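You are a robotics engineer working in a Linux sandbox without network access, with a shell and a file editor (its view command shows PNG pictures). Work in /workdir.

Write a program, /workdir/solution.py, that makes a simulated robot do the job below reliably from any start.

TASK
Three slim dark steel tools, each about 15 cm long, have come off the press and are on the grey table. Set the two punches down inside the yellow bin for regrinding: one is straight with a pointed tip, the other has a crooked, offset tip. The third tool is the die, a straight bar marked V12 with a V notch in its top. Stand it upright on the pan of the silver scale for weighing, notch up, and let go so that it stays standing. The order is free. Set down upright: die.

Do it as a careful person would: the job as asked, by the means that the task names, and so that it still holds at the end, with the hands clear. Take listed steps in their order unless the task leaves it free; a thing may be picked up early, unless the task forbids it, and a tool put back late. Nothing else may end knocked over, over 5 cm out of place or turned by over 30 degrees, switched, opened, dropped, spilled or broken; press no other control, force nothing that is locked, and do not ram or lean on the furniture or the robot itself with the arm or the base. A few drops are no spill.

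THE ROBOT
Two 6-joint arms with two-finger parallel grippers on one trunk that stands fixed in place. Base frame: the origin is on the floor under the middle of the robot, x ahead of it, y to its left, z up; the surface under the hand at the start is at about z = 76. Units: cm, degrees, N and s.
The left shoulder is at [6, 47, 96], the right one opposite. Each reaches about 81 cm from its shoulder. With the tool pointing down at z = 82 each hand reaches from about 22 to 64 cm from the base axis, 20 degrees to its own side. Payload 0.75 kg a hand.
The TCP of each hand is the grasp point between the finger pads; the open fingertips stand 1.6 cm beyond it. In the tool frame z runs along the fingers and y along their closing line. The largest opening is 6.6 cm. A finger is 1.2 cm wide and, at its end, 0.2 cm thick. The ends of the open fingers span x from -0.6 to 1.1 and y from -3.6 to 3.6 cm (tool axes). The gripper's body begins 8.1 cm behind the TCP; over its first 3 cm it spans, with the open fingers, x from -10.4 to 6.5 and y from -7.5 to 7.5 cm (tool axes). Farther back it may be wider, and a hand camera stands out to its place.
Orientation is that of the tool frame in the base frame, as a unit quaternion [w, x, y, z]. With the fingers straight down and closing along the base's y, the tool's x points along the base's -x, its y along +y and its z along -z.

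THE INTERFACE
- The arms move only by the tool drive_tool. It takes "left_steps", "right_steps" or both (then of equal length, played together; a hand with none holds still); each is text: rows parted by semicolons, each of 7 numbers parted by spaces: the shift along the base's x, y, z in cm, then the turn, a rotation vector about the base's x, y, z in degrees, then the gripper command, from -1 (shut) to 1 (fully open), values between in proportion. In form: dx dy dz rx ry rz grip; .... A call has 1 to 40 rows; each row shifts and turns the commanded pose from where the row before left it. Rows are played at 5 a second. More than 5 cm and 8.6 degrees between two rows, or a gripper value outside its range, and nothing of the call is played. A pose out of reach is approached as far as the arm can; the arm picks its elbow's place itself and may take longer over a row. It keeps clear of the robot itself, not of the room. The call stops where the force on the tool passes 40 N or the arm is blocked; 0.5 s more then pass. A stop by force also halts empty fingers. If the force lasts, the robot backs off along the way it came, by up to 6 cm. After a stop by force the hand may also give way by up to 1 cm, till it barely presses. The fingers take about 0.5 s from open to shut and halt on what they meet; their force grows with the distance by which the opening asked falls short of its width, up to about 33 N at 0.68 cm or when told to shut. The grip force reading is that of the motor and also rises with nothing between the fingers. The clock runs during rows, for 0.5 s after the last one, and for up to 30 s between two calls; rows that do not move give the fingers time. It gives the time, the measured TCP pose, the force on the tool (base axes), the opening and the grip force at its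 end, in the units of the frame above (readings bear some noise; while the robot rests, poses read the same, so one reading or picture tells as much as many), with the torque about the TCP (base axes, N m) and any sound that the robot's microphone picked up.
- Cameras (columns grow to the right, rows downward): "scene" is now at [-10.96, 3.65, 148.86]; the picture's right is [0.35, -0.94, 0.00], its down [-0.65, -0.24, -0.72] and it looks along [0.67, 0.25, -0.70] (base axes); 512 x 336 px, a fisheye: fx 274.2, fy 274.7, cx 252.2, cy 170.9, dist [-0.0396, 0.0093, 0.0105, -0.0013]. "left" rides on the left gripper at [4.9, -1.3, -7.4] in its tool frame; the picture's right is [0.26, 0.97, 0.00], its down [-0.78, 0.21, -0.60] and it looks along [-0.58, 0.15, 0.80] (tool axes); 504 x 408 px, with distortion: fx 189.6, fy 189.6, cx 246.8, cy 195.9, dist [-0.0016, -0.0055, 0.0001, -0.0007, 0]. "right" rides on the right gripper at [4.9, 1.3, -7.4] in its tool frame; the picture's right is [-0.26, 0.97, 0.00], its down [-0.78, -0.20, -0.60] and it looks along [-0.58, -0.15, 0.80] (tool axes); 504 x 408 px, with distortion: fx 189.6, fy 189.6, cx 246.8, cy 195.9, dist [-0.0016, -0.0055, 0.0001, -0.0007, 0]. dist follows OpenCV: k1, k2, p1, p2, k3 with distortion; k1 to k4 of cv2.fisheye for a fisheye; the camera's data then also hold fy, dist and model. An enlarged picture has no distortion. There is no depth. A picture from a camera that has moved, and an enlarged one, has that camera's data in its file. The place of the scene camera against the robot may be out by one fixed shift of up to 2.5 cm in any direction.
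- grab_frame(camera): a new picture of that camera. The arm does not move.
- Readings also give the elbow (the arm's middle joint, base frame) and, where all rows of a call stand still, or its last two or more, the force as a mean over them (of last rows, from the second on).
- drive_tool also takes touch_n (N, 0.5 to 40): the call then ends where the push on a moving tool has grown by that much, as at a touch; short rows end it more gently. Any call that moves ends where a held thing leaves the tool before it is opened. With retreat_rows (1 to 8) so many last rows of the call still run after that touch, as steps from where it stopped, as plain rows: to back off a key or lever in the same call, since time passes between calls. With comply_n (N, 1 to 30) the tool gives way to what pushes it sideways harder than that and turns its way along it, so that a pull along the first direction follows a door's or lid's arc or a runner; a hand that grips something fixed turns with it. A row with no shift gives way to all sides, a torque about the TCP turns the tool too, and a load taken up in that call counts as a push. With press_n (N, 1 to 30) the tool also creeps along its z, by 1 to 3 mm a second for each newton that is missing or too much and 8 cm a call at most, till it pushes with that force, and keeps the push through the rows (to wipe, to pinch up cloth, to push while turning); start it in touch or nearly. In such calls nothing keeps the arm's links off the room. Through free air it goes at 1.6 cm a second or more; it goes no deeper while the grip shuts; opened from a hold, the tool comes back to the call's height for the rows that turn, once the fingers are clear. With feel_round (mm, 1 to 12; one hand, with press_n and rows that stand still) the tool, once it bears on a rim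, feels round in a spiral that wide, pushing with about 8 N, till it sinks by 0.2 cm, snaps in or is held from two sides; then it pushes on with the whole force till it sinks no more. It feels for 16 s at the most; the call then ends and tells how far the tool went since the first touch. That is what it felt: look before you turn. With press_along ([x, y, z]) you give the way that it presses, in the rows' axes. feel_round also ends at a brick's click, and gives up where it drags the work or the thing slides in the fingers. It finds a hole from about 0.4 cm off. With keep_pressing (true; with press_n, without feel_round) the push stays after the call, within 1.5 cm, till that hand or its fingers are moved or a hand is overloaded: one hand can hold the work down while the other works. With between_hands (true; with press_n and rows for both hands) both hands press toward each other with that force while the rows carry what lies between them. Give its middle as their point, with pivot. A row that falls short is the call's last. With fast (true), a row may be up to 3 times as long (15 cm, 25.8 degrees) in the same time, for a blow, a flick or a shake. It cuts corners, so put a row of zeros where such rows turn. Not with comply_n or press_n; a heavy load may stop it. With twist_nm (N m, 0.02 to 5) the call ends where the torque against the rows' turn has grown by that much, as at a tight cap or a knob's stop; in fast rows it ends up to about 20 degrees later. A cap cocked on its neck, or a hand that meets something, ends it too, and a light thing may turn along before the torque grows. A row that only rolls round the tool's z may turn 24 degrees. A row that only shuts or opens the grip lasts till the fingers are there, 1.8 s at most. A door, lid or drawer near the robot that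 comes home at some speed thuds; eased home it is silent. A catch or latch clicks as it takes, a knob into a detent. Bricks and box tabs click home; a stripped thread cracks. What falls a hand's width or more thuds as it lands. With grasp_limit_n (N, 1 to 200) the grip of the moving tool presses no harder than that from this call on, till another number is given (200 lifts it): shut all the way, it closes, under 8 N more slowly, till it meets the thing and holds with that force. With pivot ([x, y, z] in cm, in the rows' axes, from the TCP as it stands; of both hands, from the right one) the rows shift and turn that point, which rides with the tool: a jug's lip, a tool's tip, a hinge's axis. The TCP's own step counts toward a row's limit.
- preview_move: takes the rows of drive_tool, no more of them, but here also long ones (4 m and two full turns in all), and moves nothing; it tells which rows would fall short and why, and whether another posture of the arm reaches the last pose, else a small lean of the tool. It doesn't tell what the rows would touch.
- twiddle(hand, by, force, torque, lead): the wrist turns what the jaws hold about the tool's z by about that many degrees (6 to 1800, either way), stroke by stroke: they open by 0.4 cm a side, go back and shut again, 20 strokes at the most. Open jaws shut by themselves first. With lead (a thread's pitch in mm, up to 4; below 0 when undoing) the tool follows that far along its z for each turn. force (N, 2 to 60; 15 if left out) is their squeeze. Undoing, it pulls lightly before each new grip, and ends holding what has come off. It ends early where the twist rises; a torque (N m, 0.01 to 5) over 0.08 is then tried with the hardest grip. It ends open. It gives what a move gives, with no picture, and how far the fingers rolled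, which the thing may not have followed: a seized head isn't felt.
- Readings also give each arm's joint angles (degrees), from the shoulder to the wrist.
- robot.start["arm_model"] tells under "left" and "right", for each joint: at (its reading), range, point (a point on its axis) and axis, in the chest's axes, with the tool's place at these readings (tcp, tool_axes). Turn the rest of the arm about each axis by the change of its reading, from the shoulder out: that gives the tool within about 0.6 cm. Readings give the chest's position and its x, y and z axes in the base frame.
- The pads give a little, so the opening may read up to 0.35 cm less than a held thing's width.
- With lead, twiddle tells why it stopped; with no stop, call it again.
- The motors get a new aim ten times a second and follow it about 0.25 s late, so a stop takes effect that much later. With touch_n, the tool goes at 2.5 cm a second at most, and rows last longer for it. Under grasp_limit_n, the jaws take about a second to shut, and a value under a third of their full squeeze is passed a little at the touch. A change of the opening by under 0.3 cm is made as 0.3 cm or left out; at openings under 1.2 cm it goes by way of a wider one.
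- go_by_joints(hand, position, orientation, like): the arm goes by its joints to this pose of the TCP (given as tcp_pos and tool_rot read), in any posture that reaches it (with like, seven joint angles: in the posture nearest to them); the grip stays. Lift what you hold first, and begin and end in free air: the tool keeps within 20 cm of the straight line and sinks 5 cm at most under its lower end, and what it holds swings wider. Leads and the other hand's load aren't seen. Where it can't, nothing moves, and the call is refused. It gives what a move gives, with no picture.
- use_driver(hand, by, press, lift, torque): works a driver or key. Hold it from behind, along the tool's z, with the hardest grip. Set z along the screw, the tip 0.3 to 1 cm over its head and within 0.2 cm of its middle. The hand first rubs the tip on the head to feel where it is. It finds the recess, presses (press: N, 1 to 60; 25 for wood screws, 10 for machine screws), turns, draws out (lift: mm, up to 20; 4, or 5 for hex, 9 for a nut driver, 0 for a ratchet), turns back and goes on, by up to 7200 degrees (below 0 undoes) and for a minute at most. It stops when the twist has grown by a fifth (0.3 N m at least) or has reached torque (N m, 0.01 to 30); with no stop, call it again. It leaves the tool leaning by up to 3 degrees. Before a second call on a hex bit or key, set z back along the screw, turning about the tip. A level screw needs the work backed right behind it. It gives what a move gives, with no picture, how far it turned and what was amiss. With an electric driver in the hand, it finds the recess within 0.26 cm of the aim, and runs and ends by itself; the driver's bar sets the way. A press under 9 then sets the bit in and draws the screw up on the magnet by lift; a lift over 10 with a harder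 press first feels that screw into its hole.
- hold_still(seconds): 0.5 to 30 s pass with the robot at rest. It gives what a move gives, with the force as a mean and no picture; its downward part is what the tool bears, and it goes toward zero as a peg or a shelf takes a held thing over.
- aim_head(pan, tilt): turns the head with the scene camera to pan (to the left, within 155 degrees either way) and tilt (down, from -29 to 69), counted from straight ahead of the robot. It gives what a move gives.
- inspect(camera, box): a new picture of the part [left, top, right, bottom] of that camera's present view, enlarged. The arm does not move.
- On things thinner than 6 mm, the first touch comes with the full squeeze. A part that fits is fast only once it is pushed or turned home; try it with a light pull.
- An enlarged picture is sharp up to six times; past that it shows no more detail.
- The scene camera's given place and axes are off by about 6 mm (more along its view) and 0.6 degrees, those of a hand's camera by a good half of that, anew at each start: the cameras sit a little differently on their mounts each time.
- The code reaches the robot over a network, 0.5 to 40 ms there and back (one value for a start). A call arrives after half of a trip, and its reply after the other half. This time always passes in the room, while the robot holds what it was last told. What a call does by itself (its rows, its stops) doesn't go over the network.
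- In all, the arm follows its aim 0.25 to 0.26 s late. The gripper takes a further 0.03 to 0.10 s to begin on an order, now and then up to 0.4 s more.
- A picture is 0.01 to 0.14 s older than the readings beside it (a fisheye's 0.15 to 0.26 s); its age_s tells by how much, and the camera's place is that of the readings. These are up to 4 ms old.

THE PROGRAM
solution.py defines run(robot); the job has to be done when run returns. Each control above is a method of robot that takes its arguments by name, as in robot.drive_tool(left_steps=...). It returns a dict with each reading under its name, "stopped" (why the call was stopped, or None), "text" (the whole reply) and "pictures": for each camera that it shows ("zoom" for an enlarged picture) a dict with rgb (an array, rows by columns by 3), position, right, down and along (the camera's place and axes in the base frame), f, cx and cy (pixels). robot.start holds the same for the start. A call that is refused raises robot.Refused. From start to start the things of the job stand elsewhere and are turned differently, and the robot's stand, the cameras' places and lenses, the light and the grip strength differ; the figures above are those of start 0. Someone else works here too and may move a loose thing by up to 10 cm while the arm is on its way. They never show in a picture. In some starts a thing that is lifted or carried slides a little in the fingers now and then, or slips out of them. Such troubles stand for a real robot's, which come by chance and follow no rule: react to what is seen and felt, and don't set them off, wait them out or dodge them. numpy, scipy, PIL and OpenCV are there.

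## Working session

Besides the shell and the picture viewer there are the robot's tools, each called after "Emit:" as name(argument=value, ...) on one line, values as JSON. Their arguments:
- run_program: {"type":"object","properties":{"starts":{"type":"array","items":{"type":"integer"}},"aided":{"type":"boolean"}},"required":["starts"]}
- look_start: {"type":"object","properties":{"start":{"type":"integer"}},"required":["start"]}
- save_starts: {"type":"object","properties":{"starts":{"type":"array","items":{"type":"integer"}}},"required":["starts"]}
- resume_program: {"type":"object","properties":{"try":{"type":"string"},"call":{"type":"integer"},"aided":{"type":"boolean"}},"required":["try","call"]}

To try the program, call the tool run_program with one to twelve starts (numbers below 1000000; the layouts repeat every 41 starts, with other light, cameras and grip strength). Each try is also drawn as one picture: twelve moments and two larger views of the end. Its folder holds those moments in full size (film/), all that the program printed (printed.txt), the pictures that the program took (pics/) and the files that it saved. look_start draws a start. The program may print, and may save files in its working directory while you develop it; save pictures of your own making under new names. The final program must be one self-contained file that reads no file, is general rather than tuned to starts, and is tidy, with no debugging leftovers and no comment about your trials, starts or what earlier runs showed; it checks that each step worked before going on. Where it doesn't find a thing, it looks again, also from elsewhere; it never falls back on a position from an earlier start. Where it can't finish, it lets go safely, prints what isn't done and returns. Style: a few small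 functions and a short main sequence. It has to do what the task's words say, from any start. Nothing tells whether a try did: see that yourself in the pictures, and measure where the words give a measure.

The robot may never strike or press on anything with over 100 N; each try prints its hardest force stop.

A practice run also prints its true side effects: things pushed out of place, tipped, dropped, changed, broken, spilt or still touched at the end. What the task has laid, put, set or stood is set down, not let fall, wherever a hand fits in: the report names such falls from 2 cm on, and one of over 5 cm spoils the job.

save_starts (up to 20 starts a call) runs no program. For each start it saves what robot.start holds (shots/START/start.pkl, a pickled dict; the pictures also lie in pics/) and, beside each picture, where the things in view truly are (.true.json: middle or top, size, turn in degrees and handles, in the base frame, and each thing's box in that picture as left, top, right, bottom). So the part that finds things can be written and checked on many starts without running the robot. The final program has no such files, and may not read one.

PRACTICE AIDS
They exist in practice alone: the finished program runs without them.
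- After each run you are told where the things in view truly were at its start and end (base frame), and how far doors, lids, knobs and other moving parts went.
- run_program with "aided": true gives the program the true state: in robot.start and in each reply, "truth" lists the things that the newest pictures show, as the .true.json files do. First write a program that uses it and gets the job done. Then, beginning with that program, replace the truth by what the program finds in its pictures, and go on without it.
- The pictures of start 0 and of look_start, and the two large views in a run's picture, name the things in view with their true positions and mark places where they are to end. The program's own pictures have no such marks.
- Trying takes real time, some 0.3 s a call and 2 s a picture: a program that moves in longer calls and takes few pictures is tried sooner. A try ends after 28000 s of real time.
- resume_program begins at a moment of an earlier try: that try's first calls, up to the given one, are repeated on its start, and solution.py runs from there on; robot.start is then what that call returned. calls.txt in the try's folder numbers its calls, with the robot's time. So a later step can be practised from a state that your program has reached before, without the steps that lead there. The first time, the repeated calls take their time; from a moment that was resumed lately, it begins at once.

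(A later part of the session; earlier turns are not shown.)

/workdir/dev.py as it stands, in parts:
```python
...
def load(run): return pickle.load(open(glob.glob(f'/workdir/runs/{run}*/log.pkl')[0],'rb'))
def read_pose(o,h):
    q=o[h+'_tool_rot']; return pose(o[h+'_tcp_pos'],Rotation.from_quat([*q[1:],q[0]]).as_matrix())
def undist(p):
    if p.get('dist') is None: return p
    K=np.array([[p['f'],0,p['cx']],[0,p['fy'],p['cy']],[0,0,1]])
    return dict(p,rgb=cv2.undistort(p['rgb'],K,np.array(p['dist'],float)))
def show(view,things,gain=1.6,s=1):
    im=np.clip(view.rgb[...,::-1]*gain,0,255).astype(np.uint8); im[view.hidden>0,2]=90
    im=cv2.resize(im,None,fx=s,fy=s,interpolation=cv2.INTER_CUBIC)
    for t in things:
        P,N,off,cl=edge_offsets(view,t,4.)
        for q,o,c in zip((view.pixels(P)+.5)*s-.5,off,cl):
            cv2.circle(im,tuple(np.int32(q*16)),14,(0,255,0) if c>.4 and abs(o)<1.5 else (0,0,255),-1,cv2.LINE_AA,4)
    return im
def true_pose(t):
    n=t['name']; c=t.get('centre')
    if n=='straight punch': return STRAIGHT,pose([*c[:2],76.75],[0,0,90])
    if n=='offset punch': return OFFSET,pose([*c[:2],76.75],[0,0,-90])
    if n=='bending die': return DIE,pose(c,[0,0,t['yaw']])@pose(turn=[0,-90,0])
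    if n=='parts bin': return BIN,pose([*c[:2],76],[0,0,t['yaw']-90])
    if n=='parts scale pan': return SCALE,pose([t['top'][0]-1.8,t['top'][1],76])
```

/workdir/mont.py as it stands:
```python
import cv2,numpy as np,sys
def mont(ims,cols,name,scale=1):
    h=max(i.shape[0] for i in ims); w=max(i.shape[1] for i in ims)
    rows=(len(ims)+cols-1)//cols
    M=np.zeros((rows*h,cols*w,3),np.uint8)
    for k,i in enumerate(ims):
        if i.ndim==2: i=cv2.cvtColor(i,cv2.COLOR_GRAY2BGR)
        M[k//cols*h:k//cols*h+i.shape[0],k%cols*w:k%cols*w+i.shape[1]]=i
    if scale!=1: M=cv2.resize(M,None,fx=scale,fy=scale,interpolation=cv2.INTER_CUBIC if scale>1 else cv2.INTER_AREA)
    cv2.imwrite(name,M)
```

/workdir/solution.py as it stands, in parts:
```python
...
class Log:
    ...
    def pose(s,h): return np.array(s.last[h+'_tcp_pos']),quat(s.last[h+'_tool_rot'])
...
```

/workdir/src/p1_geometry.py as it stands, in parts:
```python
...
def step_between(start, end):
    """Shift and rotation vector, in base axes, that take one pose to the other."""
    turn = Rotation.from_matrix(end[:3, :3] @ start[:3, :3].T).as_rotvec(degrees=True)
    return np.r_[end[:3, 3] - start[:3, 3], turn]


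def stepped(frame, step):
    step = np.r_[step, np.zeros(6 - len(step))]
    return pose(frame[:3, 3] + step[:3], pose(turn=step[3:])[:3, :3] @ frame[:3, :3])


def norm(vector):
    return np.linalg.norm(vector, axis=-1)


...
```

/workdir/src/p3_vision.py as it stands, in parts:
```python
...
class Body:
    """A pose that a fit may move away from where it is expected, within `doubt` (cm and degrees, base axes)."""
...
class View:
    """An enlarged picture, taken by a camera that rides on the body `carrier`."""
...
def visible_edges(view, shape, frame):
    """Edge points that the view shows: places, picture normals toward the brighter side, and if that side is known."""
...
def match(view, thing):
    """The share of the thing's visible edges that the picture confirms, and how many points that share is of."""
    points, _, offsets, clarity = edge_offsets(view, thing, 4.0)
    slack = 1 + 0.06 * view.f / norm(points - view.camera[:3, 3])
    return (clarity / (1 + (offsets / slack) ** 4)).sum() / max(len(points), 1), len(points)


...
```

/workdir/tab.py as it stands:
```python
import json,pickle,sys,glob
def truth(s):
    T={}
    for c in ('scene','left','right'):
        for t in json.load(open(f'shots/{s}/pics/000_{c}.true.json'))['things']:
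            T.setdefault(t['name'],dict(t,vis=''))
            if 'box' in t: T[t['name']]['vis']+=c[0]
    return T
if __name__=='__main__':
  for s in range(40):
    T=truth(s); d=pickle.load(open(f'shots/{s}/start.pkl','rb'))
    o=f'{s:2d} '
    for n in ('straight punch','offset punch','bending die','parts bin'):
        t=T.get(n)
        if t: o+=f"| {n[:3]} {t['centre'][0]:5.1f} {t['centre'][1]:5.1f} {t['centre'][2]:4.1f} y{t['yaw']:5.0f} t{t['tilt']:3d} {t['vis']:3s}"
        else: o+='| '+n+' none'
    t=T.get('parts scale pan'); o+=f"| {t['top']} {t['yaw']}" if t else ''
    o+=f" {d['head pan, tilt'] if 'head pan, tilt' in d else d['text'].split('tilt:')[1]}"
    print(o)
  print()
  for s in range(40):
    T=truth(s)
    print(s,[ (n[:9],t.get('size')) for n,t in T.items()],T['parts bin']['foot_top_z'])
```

View /workdir/v/a.png

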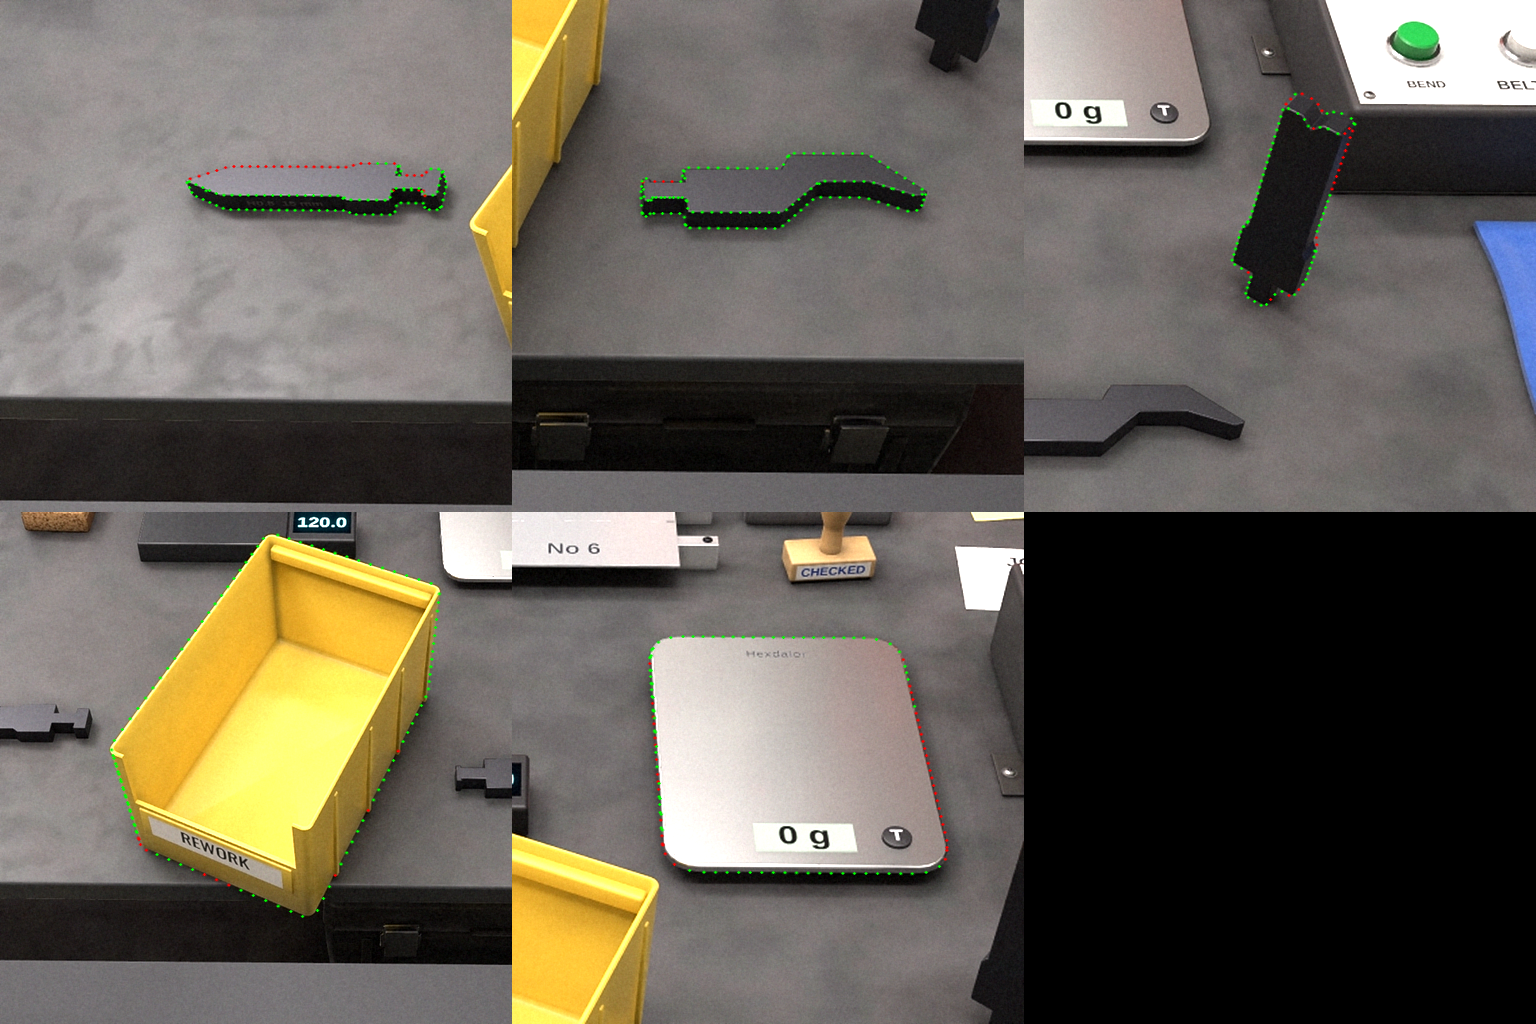

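```bash
cd /workdir; cat > t2.py <<'E'
from dev import *
import sys
L=load(sys.argv[1])
T={t['name']:true_pose(t) for t in L[0][2]['truth'] if true_pose(t)}
M={}
for h in ('left','right'):
    st=[undist(o['pictures'][h])['rgb'].mean(2) for n,k,o in L if h in o.get('pictures',{})]
    M[h]=cv2.dilate(cv2.morphologyEx(np.uint8(np.median(st,0)<42),cv2.MORPH_OPEN,np.ones((3,3))),np.ones((5,5)))
last=L[0][2]; ims=[]
for i,(n,k,o) in enumerate(L):
    if 'left_tcp_pos' in o: last=o
    for h in ('left','right'):
        if h in o.get('pictures',{}):
            rd=read_pose(last,h); best=None
            for g in [(0,0,0)]+[(a,b,0) for a in(-4,0,4) for b in(-4,0,4) if a or b]:
                hand=Body(rd,[1,1,1,5,5,5],guess=stepped(rd,[0,0,0,*g])); v=View(undist(o['pictures'][h]),hand,rd); v.hidden=M[h]
                B=[Body(p,[.03,.03,.01,.01,.01,.3],s) for s,p in T.values()]
                B=[b for b in B if len(visible_edges(v,b.shape,b.pose)[0])>25]
                fit([(v,b) for b in B],14)
                m=[match(v,b) for b in B]; sc=sum(a*b for a,b in m)/sum(b for a,b in m)
                if best is None or sc>best[0]: best=sc,hand,v,B
            sc,hand,v,B=best
            print(i,h,rd[:3,3],np.array(last[h+'_joint angles'])[[0,1,3,4,5,6]],'err',step_between(rd,hand.pose),'%.2f'%sc,hand.spread[[0,3]])
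            ims.append(show(v,B))
mont(ims[:12],4,'v/a.png',.75)
E
python3 t2.py 005
```

```text
0 left [ 27.43   9.46 107.12] [60.2 15.3 67.6  0.1 97.7 60.1] err [ 1.04  1.17  0.16  4.25 -0.12 -2.59] 0.81 [0.15 0.16]
0 right [ 26.34 -12.13 107.15] [59.8  9.2 76.1  0.  95.4 59.7] err [ 0.1   0.02  0.05  0.09  0.74 -0.11] 0.75 [0.08 0.18]
3 left [ 40.96  30.99 100.32] [24.3  5.7 93.9  0.6 80.6 24.1] err [-0.6   0.6  -0.13  3.77 -0.16 -3.06] 0.70 [0.49 0.78]
6 left [40.94 31.13 86.58] [ 24.9  15.2 109.   -1.1  56.  115.4] err [ 0.02  0.67  0.81  3.26  0.56 -4.19] 0.82 [0.26 1.46]
9 left [41.01 31.03 85.83] [ 24.4  16.1 109.2   0.3  54.7  24.5] err [ 0.07  0.42  0.41  4.73  2.02 -3.81] 0.80 [0.19 1.4 ]
13 left [ 36.85  10.21 105.97] [50.6 24.8 55.2 -1.3 98.6 49.9] err [ 0.58  1.1   0.    4.13  0.3  -2.4 ] 0.73 [0.22 0.21]
17 right [ 33.67 -12.11  96.58] [51.5 17.9 84.   0.1 77.4 51.8] err [ 0.02  0.21 -0.04 -0.35  0.54 -0.31] 0.85 [0.06 0.32]
20 right [ 32.39 -23.8   99.06] [ 41.3   0.8 102.4   0.1  78.1  41.1] err [ 0.01  0.07  0.2   0.48  0.72 -0.47] 0.83 [0.07 0.25]
23 right [ 45.82 -24.84 100.63] [29.5 18.9 74.6 -0.8 85.7 69. ] err [ 0.1  -0.09  0.13  0.74  0.8  -0.05] 0.91 [0.07 0.32]
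26 right [ 46.08 -24.62  99.91] [ 28.9  21.   72.9   0.7  87.1 -20.8] err [-0.06 -0.07  0.08  0.89  0.57 -0.34] 0.81 [0.06 0.22]
29 right [ 54.85 -20.59  99.62] [ 28.4  55.1  12.9   0.1 112.9  -0.9] err [-0.36 -0.   -0.17  0.68 -0.43 -0.16] 0.92 [0.15 0.81]
31 right [ 54.87 -20.62  99.54] [ 28.3  55.2  12.7   0.1 113.   -0.9] err [-0.36 -0.06 -0.25  0.79 -0.48 -0.2 ] 0.93 [0.15 0.82]
33 right [ 54.88 -20.62  99.54] [ 28.3  55.2  12.7   0.1 112.9  -1.2] err [-0.01  0.09  0.33  0.22  0.62  0.09] 0.94 [0.2  0.53]
35 right [ 54.92 -20.61  99.49] [ 28.3  55.4  12.5   0.1 113.   -2.6] err [-0.29  0.08 -0.16  0.41 -0.34 -0.13] 0.92 [0.14 0.81]
37 right [ 54.92 -20.61  99.38] [ 28.3  55.6  12.3   0.1 113.   -1.9] err [-0.29 -0.01 -0.22  0.62 -0.38 -0.07] 0.93 [0.14 0.48]
39 right [ 54.94 -20.61  99.39] [ 28.3  55.6  12.1   0.1 113.   -1.2] err [0.01 0.14 0.38 0.13 0.69 0.21] 0.93 [0.19 0.57]
41 right [ 54.97 -20.58  99.24] [ 28.3  55.8  12.1   0.1 113.   -0.9] err [-0.05  0.15  0.38  0.08  0.54  0.2 ] 0.92 [0.21 0.55]
43 right [ 54.98 -20.58  99.24] [ 28.3  55.8  12.1   0.1 113.   -0.9] err [-0.32 -0.12 -0.24  0.92 -0.49 -0.13] 0.93 [0.14 0.81]
```

View /workdir/v/a.png

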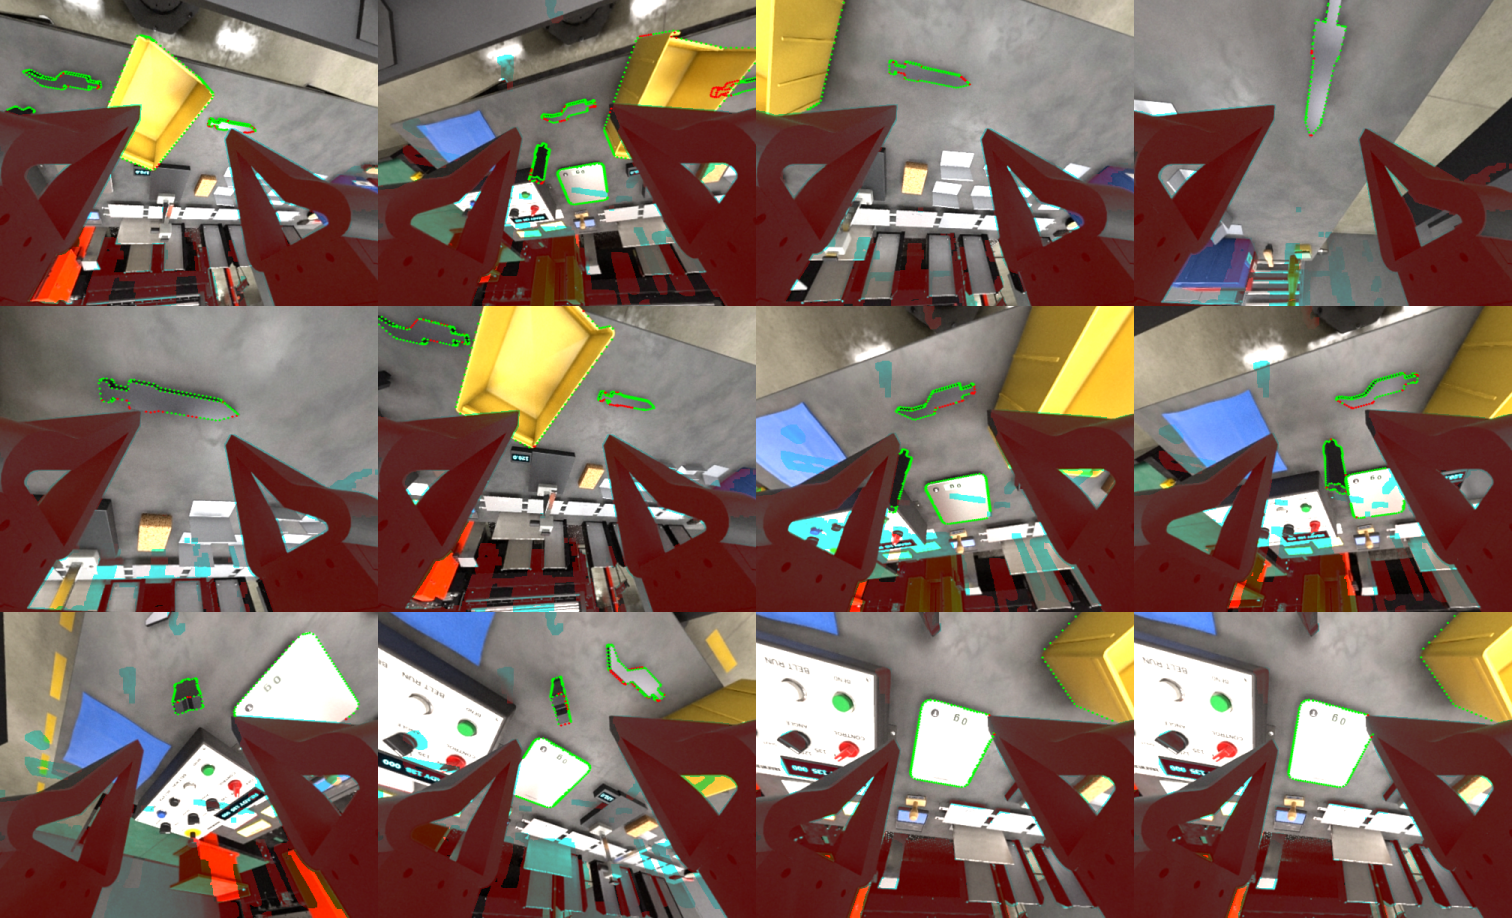

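```bash
cd /workdir; cat > t3.py <<'E'
from dev import *
from tab import truth
S=[pickle.load(open(f'shots/{s}/start.pkl','rb')) for s in range(40)]
M={}
for h in ('left','right'):
    st=[undist(o['pictures'][h])['rgb'].mean(2) for o in S]
    M[h]=cv2.dilate(cv2.morphologyEx(np.uint8(np.percentile(st,70,0)<50),cv2.MORPH_OPEN,np.ones((3,3))),np.ones((13,13)))
for s,o in enumerate(S):
    T={t['name']:true_pose(t) for t in truth(s).values() if true_pose(t)}
    out=f'{s:2d}'
    for h in ('left','right'):
        rd=read_pose(o,h); best=None; pic=undist(o['pictures'][h])
        for g in [(0,0,0)]+[(a,b,0) for a in(-4,4) for b in(-4,4)]:
            hand=Body(rd,[1,1,1,5,5,5],guess=stepped(rd,[0,0,0,*g])); v=View(pic,hand,rd); v.hidden=M[h]
            B=[Body(p,[.03,.03,.01,.01,.01,.3],s_) for s_,p in T.values()]
            B=[b for b in B if len(visible_edges(v,b.shape,b.pose)[0])>25]
            fit([(v,b) for b in B],14)
            m=[match(v,b) for b in B]; sc=sum(a*b for a,b in m)/sum(b for a,b in m)
            if best is None or sc>best[0]: best=sc,hand,v,B
        sc,hand,v,B=best
        out+=' | '+' '.join('%5.1f'%x for x in step_between(rd,hand.pose))+' m%.2f'%sc
    print(out, o['pictures']['right']['f'], o['pictures']['scene']['f'])
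E
python3 t3.py
```

```text
 0 |   1.0   1.2   0.2   4.2  -0.2  -2.6 m0.82 |   0.1   0.0   0.1   0.1   0.7  -0.1 m0.75 189.6 274.2
 1 |   0.6  -0.1   0.4   1.7   0.5   1.3 m0.72 |  -1.1   0.1   0.5   1.4   3.1   1.7 m0.79 189.6 274.2
 2 |  -0.6  -0.8  -0.4  -1.9  -4.9  -5.4 m0.49 |  -0.9   0.2   0.1   2.1   3.9  -4.5 m0.69 189.6 274.2
 3 |  -0.1   0.7   0.4  -0.8   1.9  -0.5 m0.79 |   0.3  -0.5   0.1  -3.0   2.8   3.3 m0.80 189.6 274.2
 4 |   0.6   0.2  -0.0   2.4  -2.9   1.1 m0.68 |  -0.6   0.2   0.3   1.1   1.3  -2.6 m0.67 189.6 274.2
 5 |   0.4   1.0  -0.1   2.1   3.1   1.2 m0.55 |   0.2  -0.3   0.3  -0.7  -0.2  -1.3 m0.71 189.6 274.2
 6 |   0.3   0.2  -0.2   0.2   0.2  -0.2 m0.65 |   0.3  -0.6   0.2  -6.0   0.6  -0.6 m0.80 189.6 274.2
 7 |   0.1   0.5   0.0   1.6  -0.3   3.1 m0.70 |  -0.6   1.0  -0.4   1.3  -1.8  -5.6 m0.80 189.6 274.2
 8 |  -0.3   0.4   0.2  -3.4   2.8   0.2 m0.67 |  -0.3  -0.4  -0.4   1.5  -0.7  -1.0 m0.68 189.6 274.2
 9 |   0.3  -0.0   0.1   0.4  -0.2   0.4 m0.72 |   0.3   0.1   0.1  -0.1  -0.4  -0.5 m0.77 189.6 274.2
10 |   0.1   0.1  -0.9  -1.9  -0.5   1.7 m0.71 |   0.2  -0.2  -0.6  -1.1  -0.7  -0.8 m0.67 189.6 274.2
11 |   0.3  -0.6   0.4   1.3  -2.9  -4.2 m0.66 |   0.1   0.1   0.3  -2.3   0.2   0.8 m0.80 189.6 274.2
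12 |   0.4   0.4   0.1   2.0  -0.3   2.0 m0.63 |  -0.2   0.0  -0.1  -0.8  -0.4  -1.4 m0.72 189.6 274.2
13 |   0.3  -0.9  -0.1   1.1  -3.7  -1.2 m0.76 |   0.2   0.3  -0.2  -1.1  -2.1  -5.1 m0.73 189.6 274.2
14 |  -0.1   0.0  -0.0  -1.1   0.6  -2.3 m0.74 |  -0.3   0.5  -0.3   1.1  -0.0  -1.6 m0.64 189.6 274.2
15 |  -0.1   0.2   0.2   0.4   0.0   0.2 m0.74 |  -0.4   0.6   0.6   0.1  -3.5   2.7 m0.76 189.6 274.2
16 |   0.3   1.6   0.1  -0.0   5.3   1.7 m0.63 |   0.1   0.2  -0.3   0.6  -1.0  -0.6 m0.80 189.6 274.2
17 |   0.3   0.2  -0.1   2.7  -0.5   0.6 m0.79 |  -0.2   0.0   0.9  -0.8  -1.0  -1.7 m0.70 189.6 274.2
18 |  -0.6  -0.5  -0.1  -3.4  -0.0   1.8 m0.57 |  -0.3  -0.4   0.1  -1.3  -0.1  -1.7 m0.80 189.6 274.2
19 |  -0.6  -0.2   0.1  -1.4  -2.3  -3.0 m0.64 |   0.0  -0.0  -0.3   0.6   1.4   0.6 m0.75 189.6 274.2
20 |   0.9   0.5   0.3  -0.2   3.9  -4.1 m0.71 |   0.2  -0.3  -0.3   1.0   1.5   2.7 m0.78 189.6 274.2
21 |  -0.2   0.7   0.1   0.1   2.3  -1.8 m0.74 |   0.3  -0.3  -0.3  -3.2  -0.5   1.5 m0.74 189.6 274.2
22 |  -0.2   0.1  -0.7   0.8  -2.2  -0.5 m0.55 |   0.5   0.3   0.1  -1.5  -2.4  -1.8 m0.81 189.6 274.2
23 |  -0.3  -0.0  -0.1  -0.9   0.4  -6.0 m0.75 |   0.4  -0.3   0.1  -3.0   1.2   1.8 m0.69 189.6 274.2
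24 |  -0.4  -0.8  -0.5  -0.8  -3.4  -0.7 m0.73 |   0.1  -0.1   0.0  -2.1  -0.9   0.9 m0.73 189.6 274.2
25 |   0.3  -0.6  -0.6  -1.6   0.9   0.8 m0.71 |  -0.0   0.4   0.5   1.3   0.1   0.8 m0.78 189.6 274.2
26 |  -0.5   0.1   0.3   1.8  -3.2   2.5 m0.59 |  -0.0   0.3   0.5   0.3   1.6  -2.4 m0.68 189.6 274.2
27 |   0.4   0.2   0.0   2.3  -0.9   2.1 m0.68 |   0.1   0.3   0.1   0.2  -1.7  -1.1 m0.66 189.6 274.2
28 |   0.4  -0.1  -0.3  -0.9   0.6   2.2 m0.68 |  -0.4   0.8  -0.1   2.2  -3.0   0.0 m0.76 189.6 274.2
29 |   0.9   0.4   0.5   1.7   1.9   1.6 m0.68 |  -0.1  -0.5   0.4  -1.4   0.5  -1.4 m0.83 189.6 274.2
30 |   0.0   0.3   0.5  -0.2   0.1  -1.8 m0.71 |  -0.3  -0.2   0.0  -0.1   2.1   0.6 m0.83 189.6 274.2
31 |   0.6   1.4  -0.4  -0.1   3.7   2.9 m0.62 |   0.0   0.1   0.1  -1.8   2.5  -1.4 m0.72 189.6 274.2
32 |   0.2   0.4  -0.2   2.2  -1.1  -1.8 m0.77 |   1.1  -0.5  -1.4  -2.7  -2.0  -2.6 m0.76 189.6 274.2
33 |  -0.1  -0.4   0.0  -1.5   0.0   1.0 m0.62 |   0.1   0.0  -0.2  -2.7  -3.2   0.3 m0.69 189.6 274.2
34 |   0.5   0.3   0.7  -0.6   2.7   0.0 m0.65 |  -0.4   0.7   0.2   1.0  -0.0  -0.6 m0.69 189.6 274.2
35 |   1.1  -0.4  -0.4   2.5  -1.8  -1.6 m0.65 |   0.2   0.2   0.2  -0.9  -3.4   3.9 m0.76 189.6 274.2
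36 |  -0.1   0.6   0.3   1.4   0.4   1.5 m0.73 |   0.3   0.1  -0.3  -0.8   0.5  -0.9 m0.80 189.6 274.2
37 |   0.9   1.1   0.0   3.9   1.4  -0.5 m0.67 |  -0.3   0.2   0.2  -1.7  -3.0   4.6 m0.68 189.6 274.2
38 |   0.0  -0.1  -0.4  -1.2  -0.3   2.1 m0.75 |  -0.4   0.5   0.1   0.4  -2.9   2.2 m0.68 189.6 274.2
39 |   0.3   0.3   0.4  -0.0   3.3   0.5 m0.77 |  -0.4  -0.2   0.5  -0.1   1.3   1.0 m0.74 189.6 274.2
```

```bash
cd /workdir; df -h . | tail -1; cat > devwrap.py <<'E'


import pickle as _pickle
class _Log:
    def __init__(s,robot): s._r=robot; s._L=[('start',{},robot.start)]; s.start=robot.start; s.Refused=robot.Refused
    def __getattr__(s,name):
        f=getattr(s._r,name)
        def call(**k):
            o=f(**k); s._L.append((name,k,o)); return o
        return call
_run=run
def run(robot):
    L=_Log(robot)
    np.set_printoptions(precision=2,suppress=True,linewidth=170)
    try: _run(L)
    finally: _pickle.dump(L._L,open('log.pkl','wb'))
E
cat > exp_common.py <<'E'

def read_pose(o,h):
    q=o[h+'_tool_rot']; return pose(o[h+'_tcp_pos'],Rotation.from_quat([*q[1:],q[0]]).as_matrix())
DOWN=pose(turn=[0,180,0])
def tool(at,az,tilt=0): return pose(at,[0,0,az])@pose(turn=[0,-tilt,0])@DOWN
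class X:
    def __init__(s,robot): s.r=robot; s.o=robot.start; s.cmd={h:read_pose(s.o,h) for h in('left','right')}; s.g={'left':1,'right':1}
    def read(s,h): return read_pose(s.o,h)
    def to(s,h,T,g=None,speed=3,still=0,say=True,**k):
        if g is not None: s.g[h]=g
        d=step_between(s.cmd[h],T); n=int(max(1,np.ceil(norm(d[:3])/speed),np.ceil(norm(d[3:])/min(8,speed*3))))
        rows=[[*d/n,s.g[h]]]*n+[[0]*6+[s.g[h]]]*still
        s.o=s.r.drive_tool(**{h+'_steps':';'.join(' '.join('%.4f'%v for v in r) for r in rows)},**k); s.cmd[h]=T
        if say: print(h[0],'cmd',T[:3,3],'lag',step_between(T,s.read(h)),np.array(s.o[h+'_joint angles'])[[0,1,3,4,5,6]],s.o[h+'_ft_force'],s.o[h+'_grip_width'],s.o[h+'_grip_force'],s.o['stopped'] or '')
    def by(s,h,d,**k): s.to(h,stepped(s.cmd[h],d),**k)
    def settle(s,h,T,n=3):
        for _ in range(n): s.by(h,step_between(s.read(h),T)*.8,speed=1)
    def hand(s,h,box=[0,0,504,408]): return s.r.inspect(camera=h,box=box)
    def truth(s,name):
        o=s.r.grab_frame(camera='scene'); t=[t for t in o['truth'] if t['name']==name]; print('   TRUTH',[(a['centre'],a['yaw'],a['tilt'],a['foot_top_z']) for a in t])
E
cat > mk.sh <<'E'
#!/bin/bash
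# mk.sh exp.py : experiment on top of src p1..p3 ; mk.sh dev : whole program with logging ; mk.sh final
cd /workdir
case $1 in
 final) cat src/p*.py > solution.py;;
 dev) cat src/p*.py devwrap.py > solution.py;;
 *) cat src/p[123]*.py exp_common.py $1 devwrap.py > solution.py;;
esac
python3 -c "import ast;ast.parse(open('solution.py').read())"
E
chmod +x mk.sh; cat > e1.py <<'E'
def run(robot):
    x=X(robot); h='right'
    robot.aim_head(pan=-5,tilt=42)
    x.to('left',tool([30,40,110],0))
    x.to(h,tool([40,-35,105],0))
    az=50; die=np.array([46.1,-24.6,88.5])
    G=tool(die,az,35)
    x.to(h,G@pose([0,0,-10])); x.hand(h)
    x.to(h,G@pose([0,0,-4])); x.settle(h,G@pose([0,0,-4])); x.hand(h)
    x.by(h,step_between(x.read(h),G),speed=1); x.settle(h,G,2); x.hand(h)
    x.to(h,x.cmd[h],g=-1,still=3); x.hand(h); x.truth('bending die')
    x.by(h,[0,0,8],speed=1); x.hand(h); x.truth('bending die')
    P=tool([67,-16,94],27,35)
    x.to(h,P,speed=1.5); x.hand(h); x.truth('bending die')
    print('zero'); x.by(h,[0,0,0]); x.by(h,[0,0,0],still=5)
    print('z')
    for d in [.3]*6+[-.3]*10: x.by(h,[0,0,d])
    print('pitch')
    ax=x.cmd[h][:3,1]
    for d in [1]*4+[-1]*8+[1]*4: x.by(h,[0,0,0,*ax*d])
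    print('roll')
    ax=np.cross(ax,UP)
    for d in [1]*4+[-1]*8+[1]*4: x.by(h,[0,0,0,*ax*d])
    x.hand(h); x.truth('bending die')
    for i in range(9):
        x.by(h,[0,0,-.5]); x.hand(h); x.truth('bending die')
    print(x.o['text'])
    x.to(h,x.cmd[h],g=0,still=3); x.hand(h); x.truth('bending die')
    x.to(h,x.cmd[h],g=1,still=3); x.hand(h); x.truth('bending die')
    x.to(h,x.cmd[h]@pose([0,0,-10])); x.hand(h); x.truth('bending die')
E
./mk.sh e1.py
```

```text
/dev/vda        252G  1.5G   80G   2% /
```

Emit:
run_program(starts=[0], aided=true)

```text
start 0: the program ran to its end; ended at 74 s after 111 calls; force stops 2, the hardest at 40 N; side effects: die12 tipped; picture: runs/006_start0/film.png
truly, at the start (base frame, cm): straight punch middle [41.0, 31.0, 76.7], turned -90.0 degrees; parts bin middle [37.7, 6.4, 82.2], turned -114.0 degrees; offset punch middle [36.5, -14.0, 76.7], turned -171.0 degrees; bending die middle [46.1, -24.6, 83.5], turned 140.0 degrees; parts scale pan top [69.8, -15.0, 77.8], turned -90.0 degrees; parts scale tare button middle [59.4, -20.5, 77.9], slid to -0.0 (shut 0.0, open 0.2)
truly, at the end (base frame, cm): straight punch middle [41.0, 31.0, 76.7], turned -90.0 degrees; parts bin middle [37.7, 6.4, 82.2], turned -114.0 degrees; offset punch middle [36.5, -14.0, 76.7], turned -171.0 degrees; bending die middle [70.9, -12.2, 79.7], turned 133.0 degrees; parts scale pan top [69.8, -15.0, 77.8], turned -90.0 degrees; parts scale middle [68.0, -15.0, 76.9], turned -90.0 degrees; control switch middle [68.2, -35.0, 84.7], turned to 45.0 degrees (shut -45.0, open 45.0); angle dial middle [68.2, -43.5, 84.7], turned to -50.0 degrees (shut -50.0, open 50.0); rubber stamp middle [89.0, -20.0, 79.9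], turned -84.0 degrees; regrip switch middle [68.2, -52.0, 84.7], turned to -45.0 degrees (shut -45.0, open 45.0); aluminium blank middle [91.7, -1.5, 78.3], turned -90.0 degrees; job card middle [88.0, -36.0, 76.0], its own corners [[84.6, -29.4, 76.0], [83.8, -42.1, 76.0], [91.3, -42.6, 76.0], [92.2, -29.9, 76.0]], 100% lying open; gauge slider middle [75.7, 14.6, 92.0], slid to 0.0 (shut 0.0, open 9.8); height gauge middle [70.8, 11.7, 85.8], turned -90.0 degrees; other half of the number six blank middle [94.5, -1.5, 78.3], turned to -0.0 degrees (shut 0.0, open 90.0); microfibre cloth middle [40.7, -49.2, 76.3], its own corners [[29.8, -37.9, 76.3], [29.3, -59.4, 76.4], [50.9, -60.0, 76.3], [51.4, -38.6, 76.4]], 100% lying open
truly, parts that move: parts scale tare button slides from 0 (shut) to 2 (open) mm: -0 at the start, -0 to -0 on the way, -0 at the end; bend key slides from 0 (shut) to 5 (open) mm: -0 at the start, -0 to -0 on the way, -0 at the end; belt stop key slides from 0 (shut) to 5 (open) mm: -0 at the start, -0 to -0 on the way, -0 at the end; control switch turns from -45 (shut) to 45 (open) degrees: 45 at the start, 45 to 45 on the way, 45 at the end; counter reset key slides from 0 (shut) to 5 (open) mm: -0 at the start, -0 to -0 on the way, -0 at the end; angle dial turns from -50 (shut) to 50 (open) degrees: -50 at the start, -50 to -50 on the way, -50 at the end; regrip switch turns from -45 (shut) to 45 (open) degrees: -45 at the start, -45 to -45 on the way, -45 at the end; back gauge switch turns from -45 (shut) to 45 (open) degrees: -45 at the start, -45 to -45 on the way, -45 at the end
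[-0.37 -0.23 -0.75  0.88  0.1   0.58] [26.6 49.9 48.6  1.6 46.3 -1.5] [24.8, 12.3, 9.2] 1.48 32.7 
   TRUTH [([65.8, -16.7, 85.3], 117.0, 13, [77.5, 93.0])]
r cmd [ 67.  -16.   90.3] lag [-0.34 -0.21 -0.27  1.16 -0.44  0.49] [26.6 49.6 49.4  1.7 45.2 -1.5] [23.9, 13.1, 11.1] 1.46 32.8 
   TRUTH [([65.9, -16.7, 85.3], 117.0, 13, [77.5, 93.0])]
r cmd [ 67.  -16.   89.8] lag [-0.27 -0.16  0.21  1.22 -0.68  0.5 ] [26.6 49.6 49.6  1.7 44.6 -1.5] [18.6, 8.8, 11.9] 1.46 33.0 
   TRUTH [([65.9, -16.6, 85.2], 117.0, 14, [77.5, 93.0])]
r cmd [ 67.  -16.   89.3] lag [-0.17 -0.12  0.66  1.63 -1.33  0.46] [26.6 49.5 50.2  1.8 43.5 -1.6] [23.9, 13.0, 14.7] 1.48 32.9 
   TRUTH [([66.0, -16.6, 85.2], 117.0, 14, [77.5, 93.0])]
r cmd [ 67.  -16.   88.8] lag [-0.08 -0.06  1.12  1.72 -1.68  0.46] [26.6 49.5 50.5  1.8 42.8 -1.6] [17.6, 9.9, 13.6] 1.48 33.2 
   TRUTH [([66.0, -16.6, 85.2], 117.0, 15, [77.4, 93.0])]
r cmd [ 67.  -16.   88.3] lag [ 0.02 -0.02  1.55  1.94 -2.15  0.52] [26.6 49.5 50.8  1.8 42.  -1.6] [22.1, 12.1, 17.0] 1.46 32.6 
   TRUTH [([66.1, -16.5, 85.2], 117.0, 16, [77.4, 93.0])]
time_s: 68.9
left_tcp_pos: [29.92, 40.03, 110.38]
left_tool_rot: [-0.007, -0.001, 1.0, -0.003]
left_ft_force: [-0.9, 1.3, -0.2]
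left_torque: [-0.05, -0.02, -0.02]
left_grip_width: 6.61
left_grip_force: 0.0
left_joint angles: [15.8, -19.8, 0.0, 101.9, 0.6, 98.6, 15.9]
left_elbow: [1.62, 48.22, 126.2]
right_tcp_pos: [67.02, -16.02, 89.85]
right_tool_rot: [0.313, -0.223, 0.919, 0.083]
right_ft_force: [22.1, 12.1, 17.0]
right_torque: [-0.27, 0.42, 0.0]
right_grip_width: 1.46
right_grip_force: 32.6
right_joint angles: [26.6, 49.5, 0.0, 50.8, 1.8, 42.0, -1.6]
right_elbow: [29.9, -35.1, 111.0]
right joints allow a turn about the tool's z of: [170.0, -170.0]
chest position: [-0.01, 0.03, 96.0]
chest axes: [[1.0, 0.0, 0.0003], [0.0, 1.0, -0.0001], [-0.0003, 0.0001, 1.0]]
head pan, tilt: [-5.1, 42.0]
stops so far: 2, the hardest at 40 N
r cmd [ 67.  -16.   88.3] lag [ 0.01 -0.02  1.58  1.94 -2.15  0.52] [26.6 49.4 50.8  1.8 42.1 -1.7] [-11.4, -7.1, -2.1] 3.28 0.0 
   TRUTH [([70.9, -12.2, 79.7], 133.0, 92, [77.5, 81.9])]
r cmd [ 67.  -16.   88.3] lag [ 0.01  0.    1.61  1.94 -2.15  0.52] [26.6 49.4 50.7  1.8 42.1 -1.7] [-11.3, -6.1, -2.4] 6.58 0.2 
   TRUTH [([70.9, -12.2, 79.7], 133.0, 92, [77.5, 81.9])]
r cmd [ 61.89 -18.6   96.49] lag [-0.39 -0.2  -3.2   1.77 -1.44  0.51] [26.5 33.4 73.2  2.3 36.4 -2.3] [20.3, 10.0, -2.1] 6.58 0.0 
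   TRUTH [([70.9, -12.2, 79.7], 133.0, 92, [77.5, 81.9])]
```

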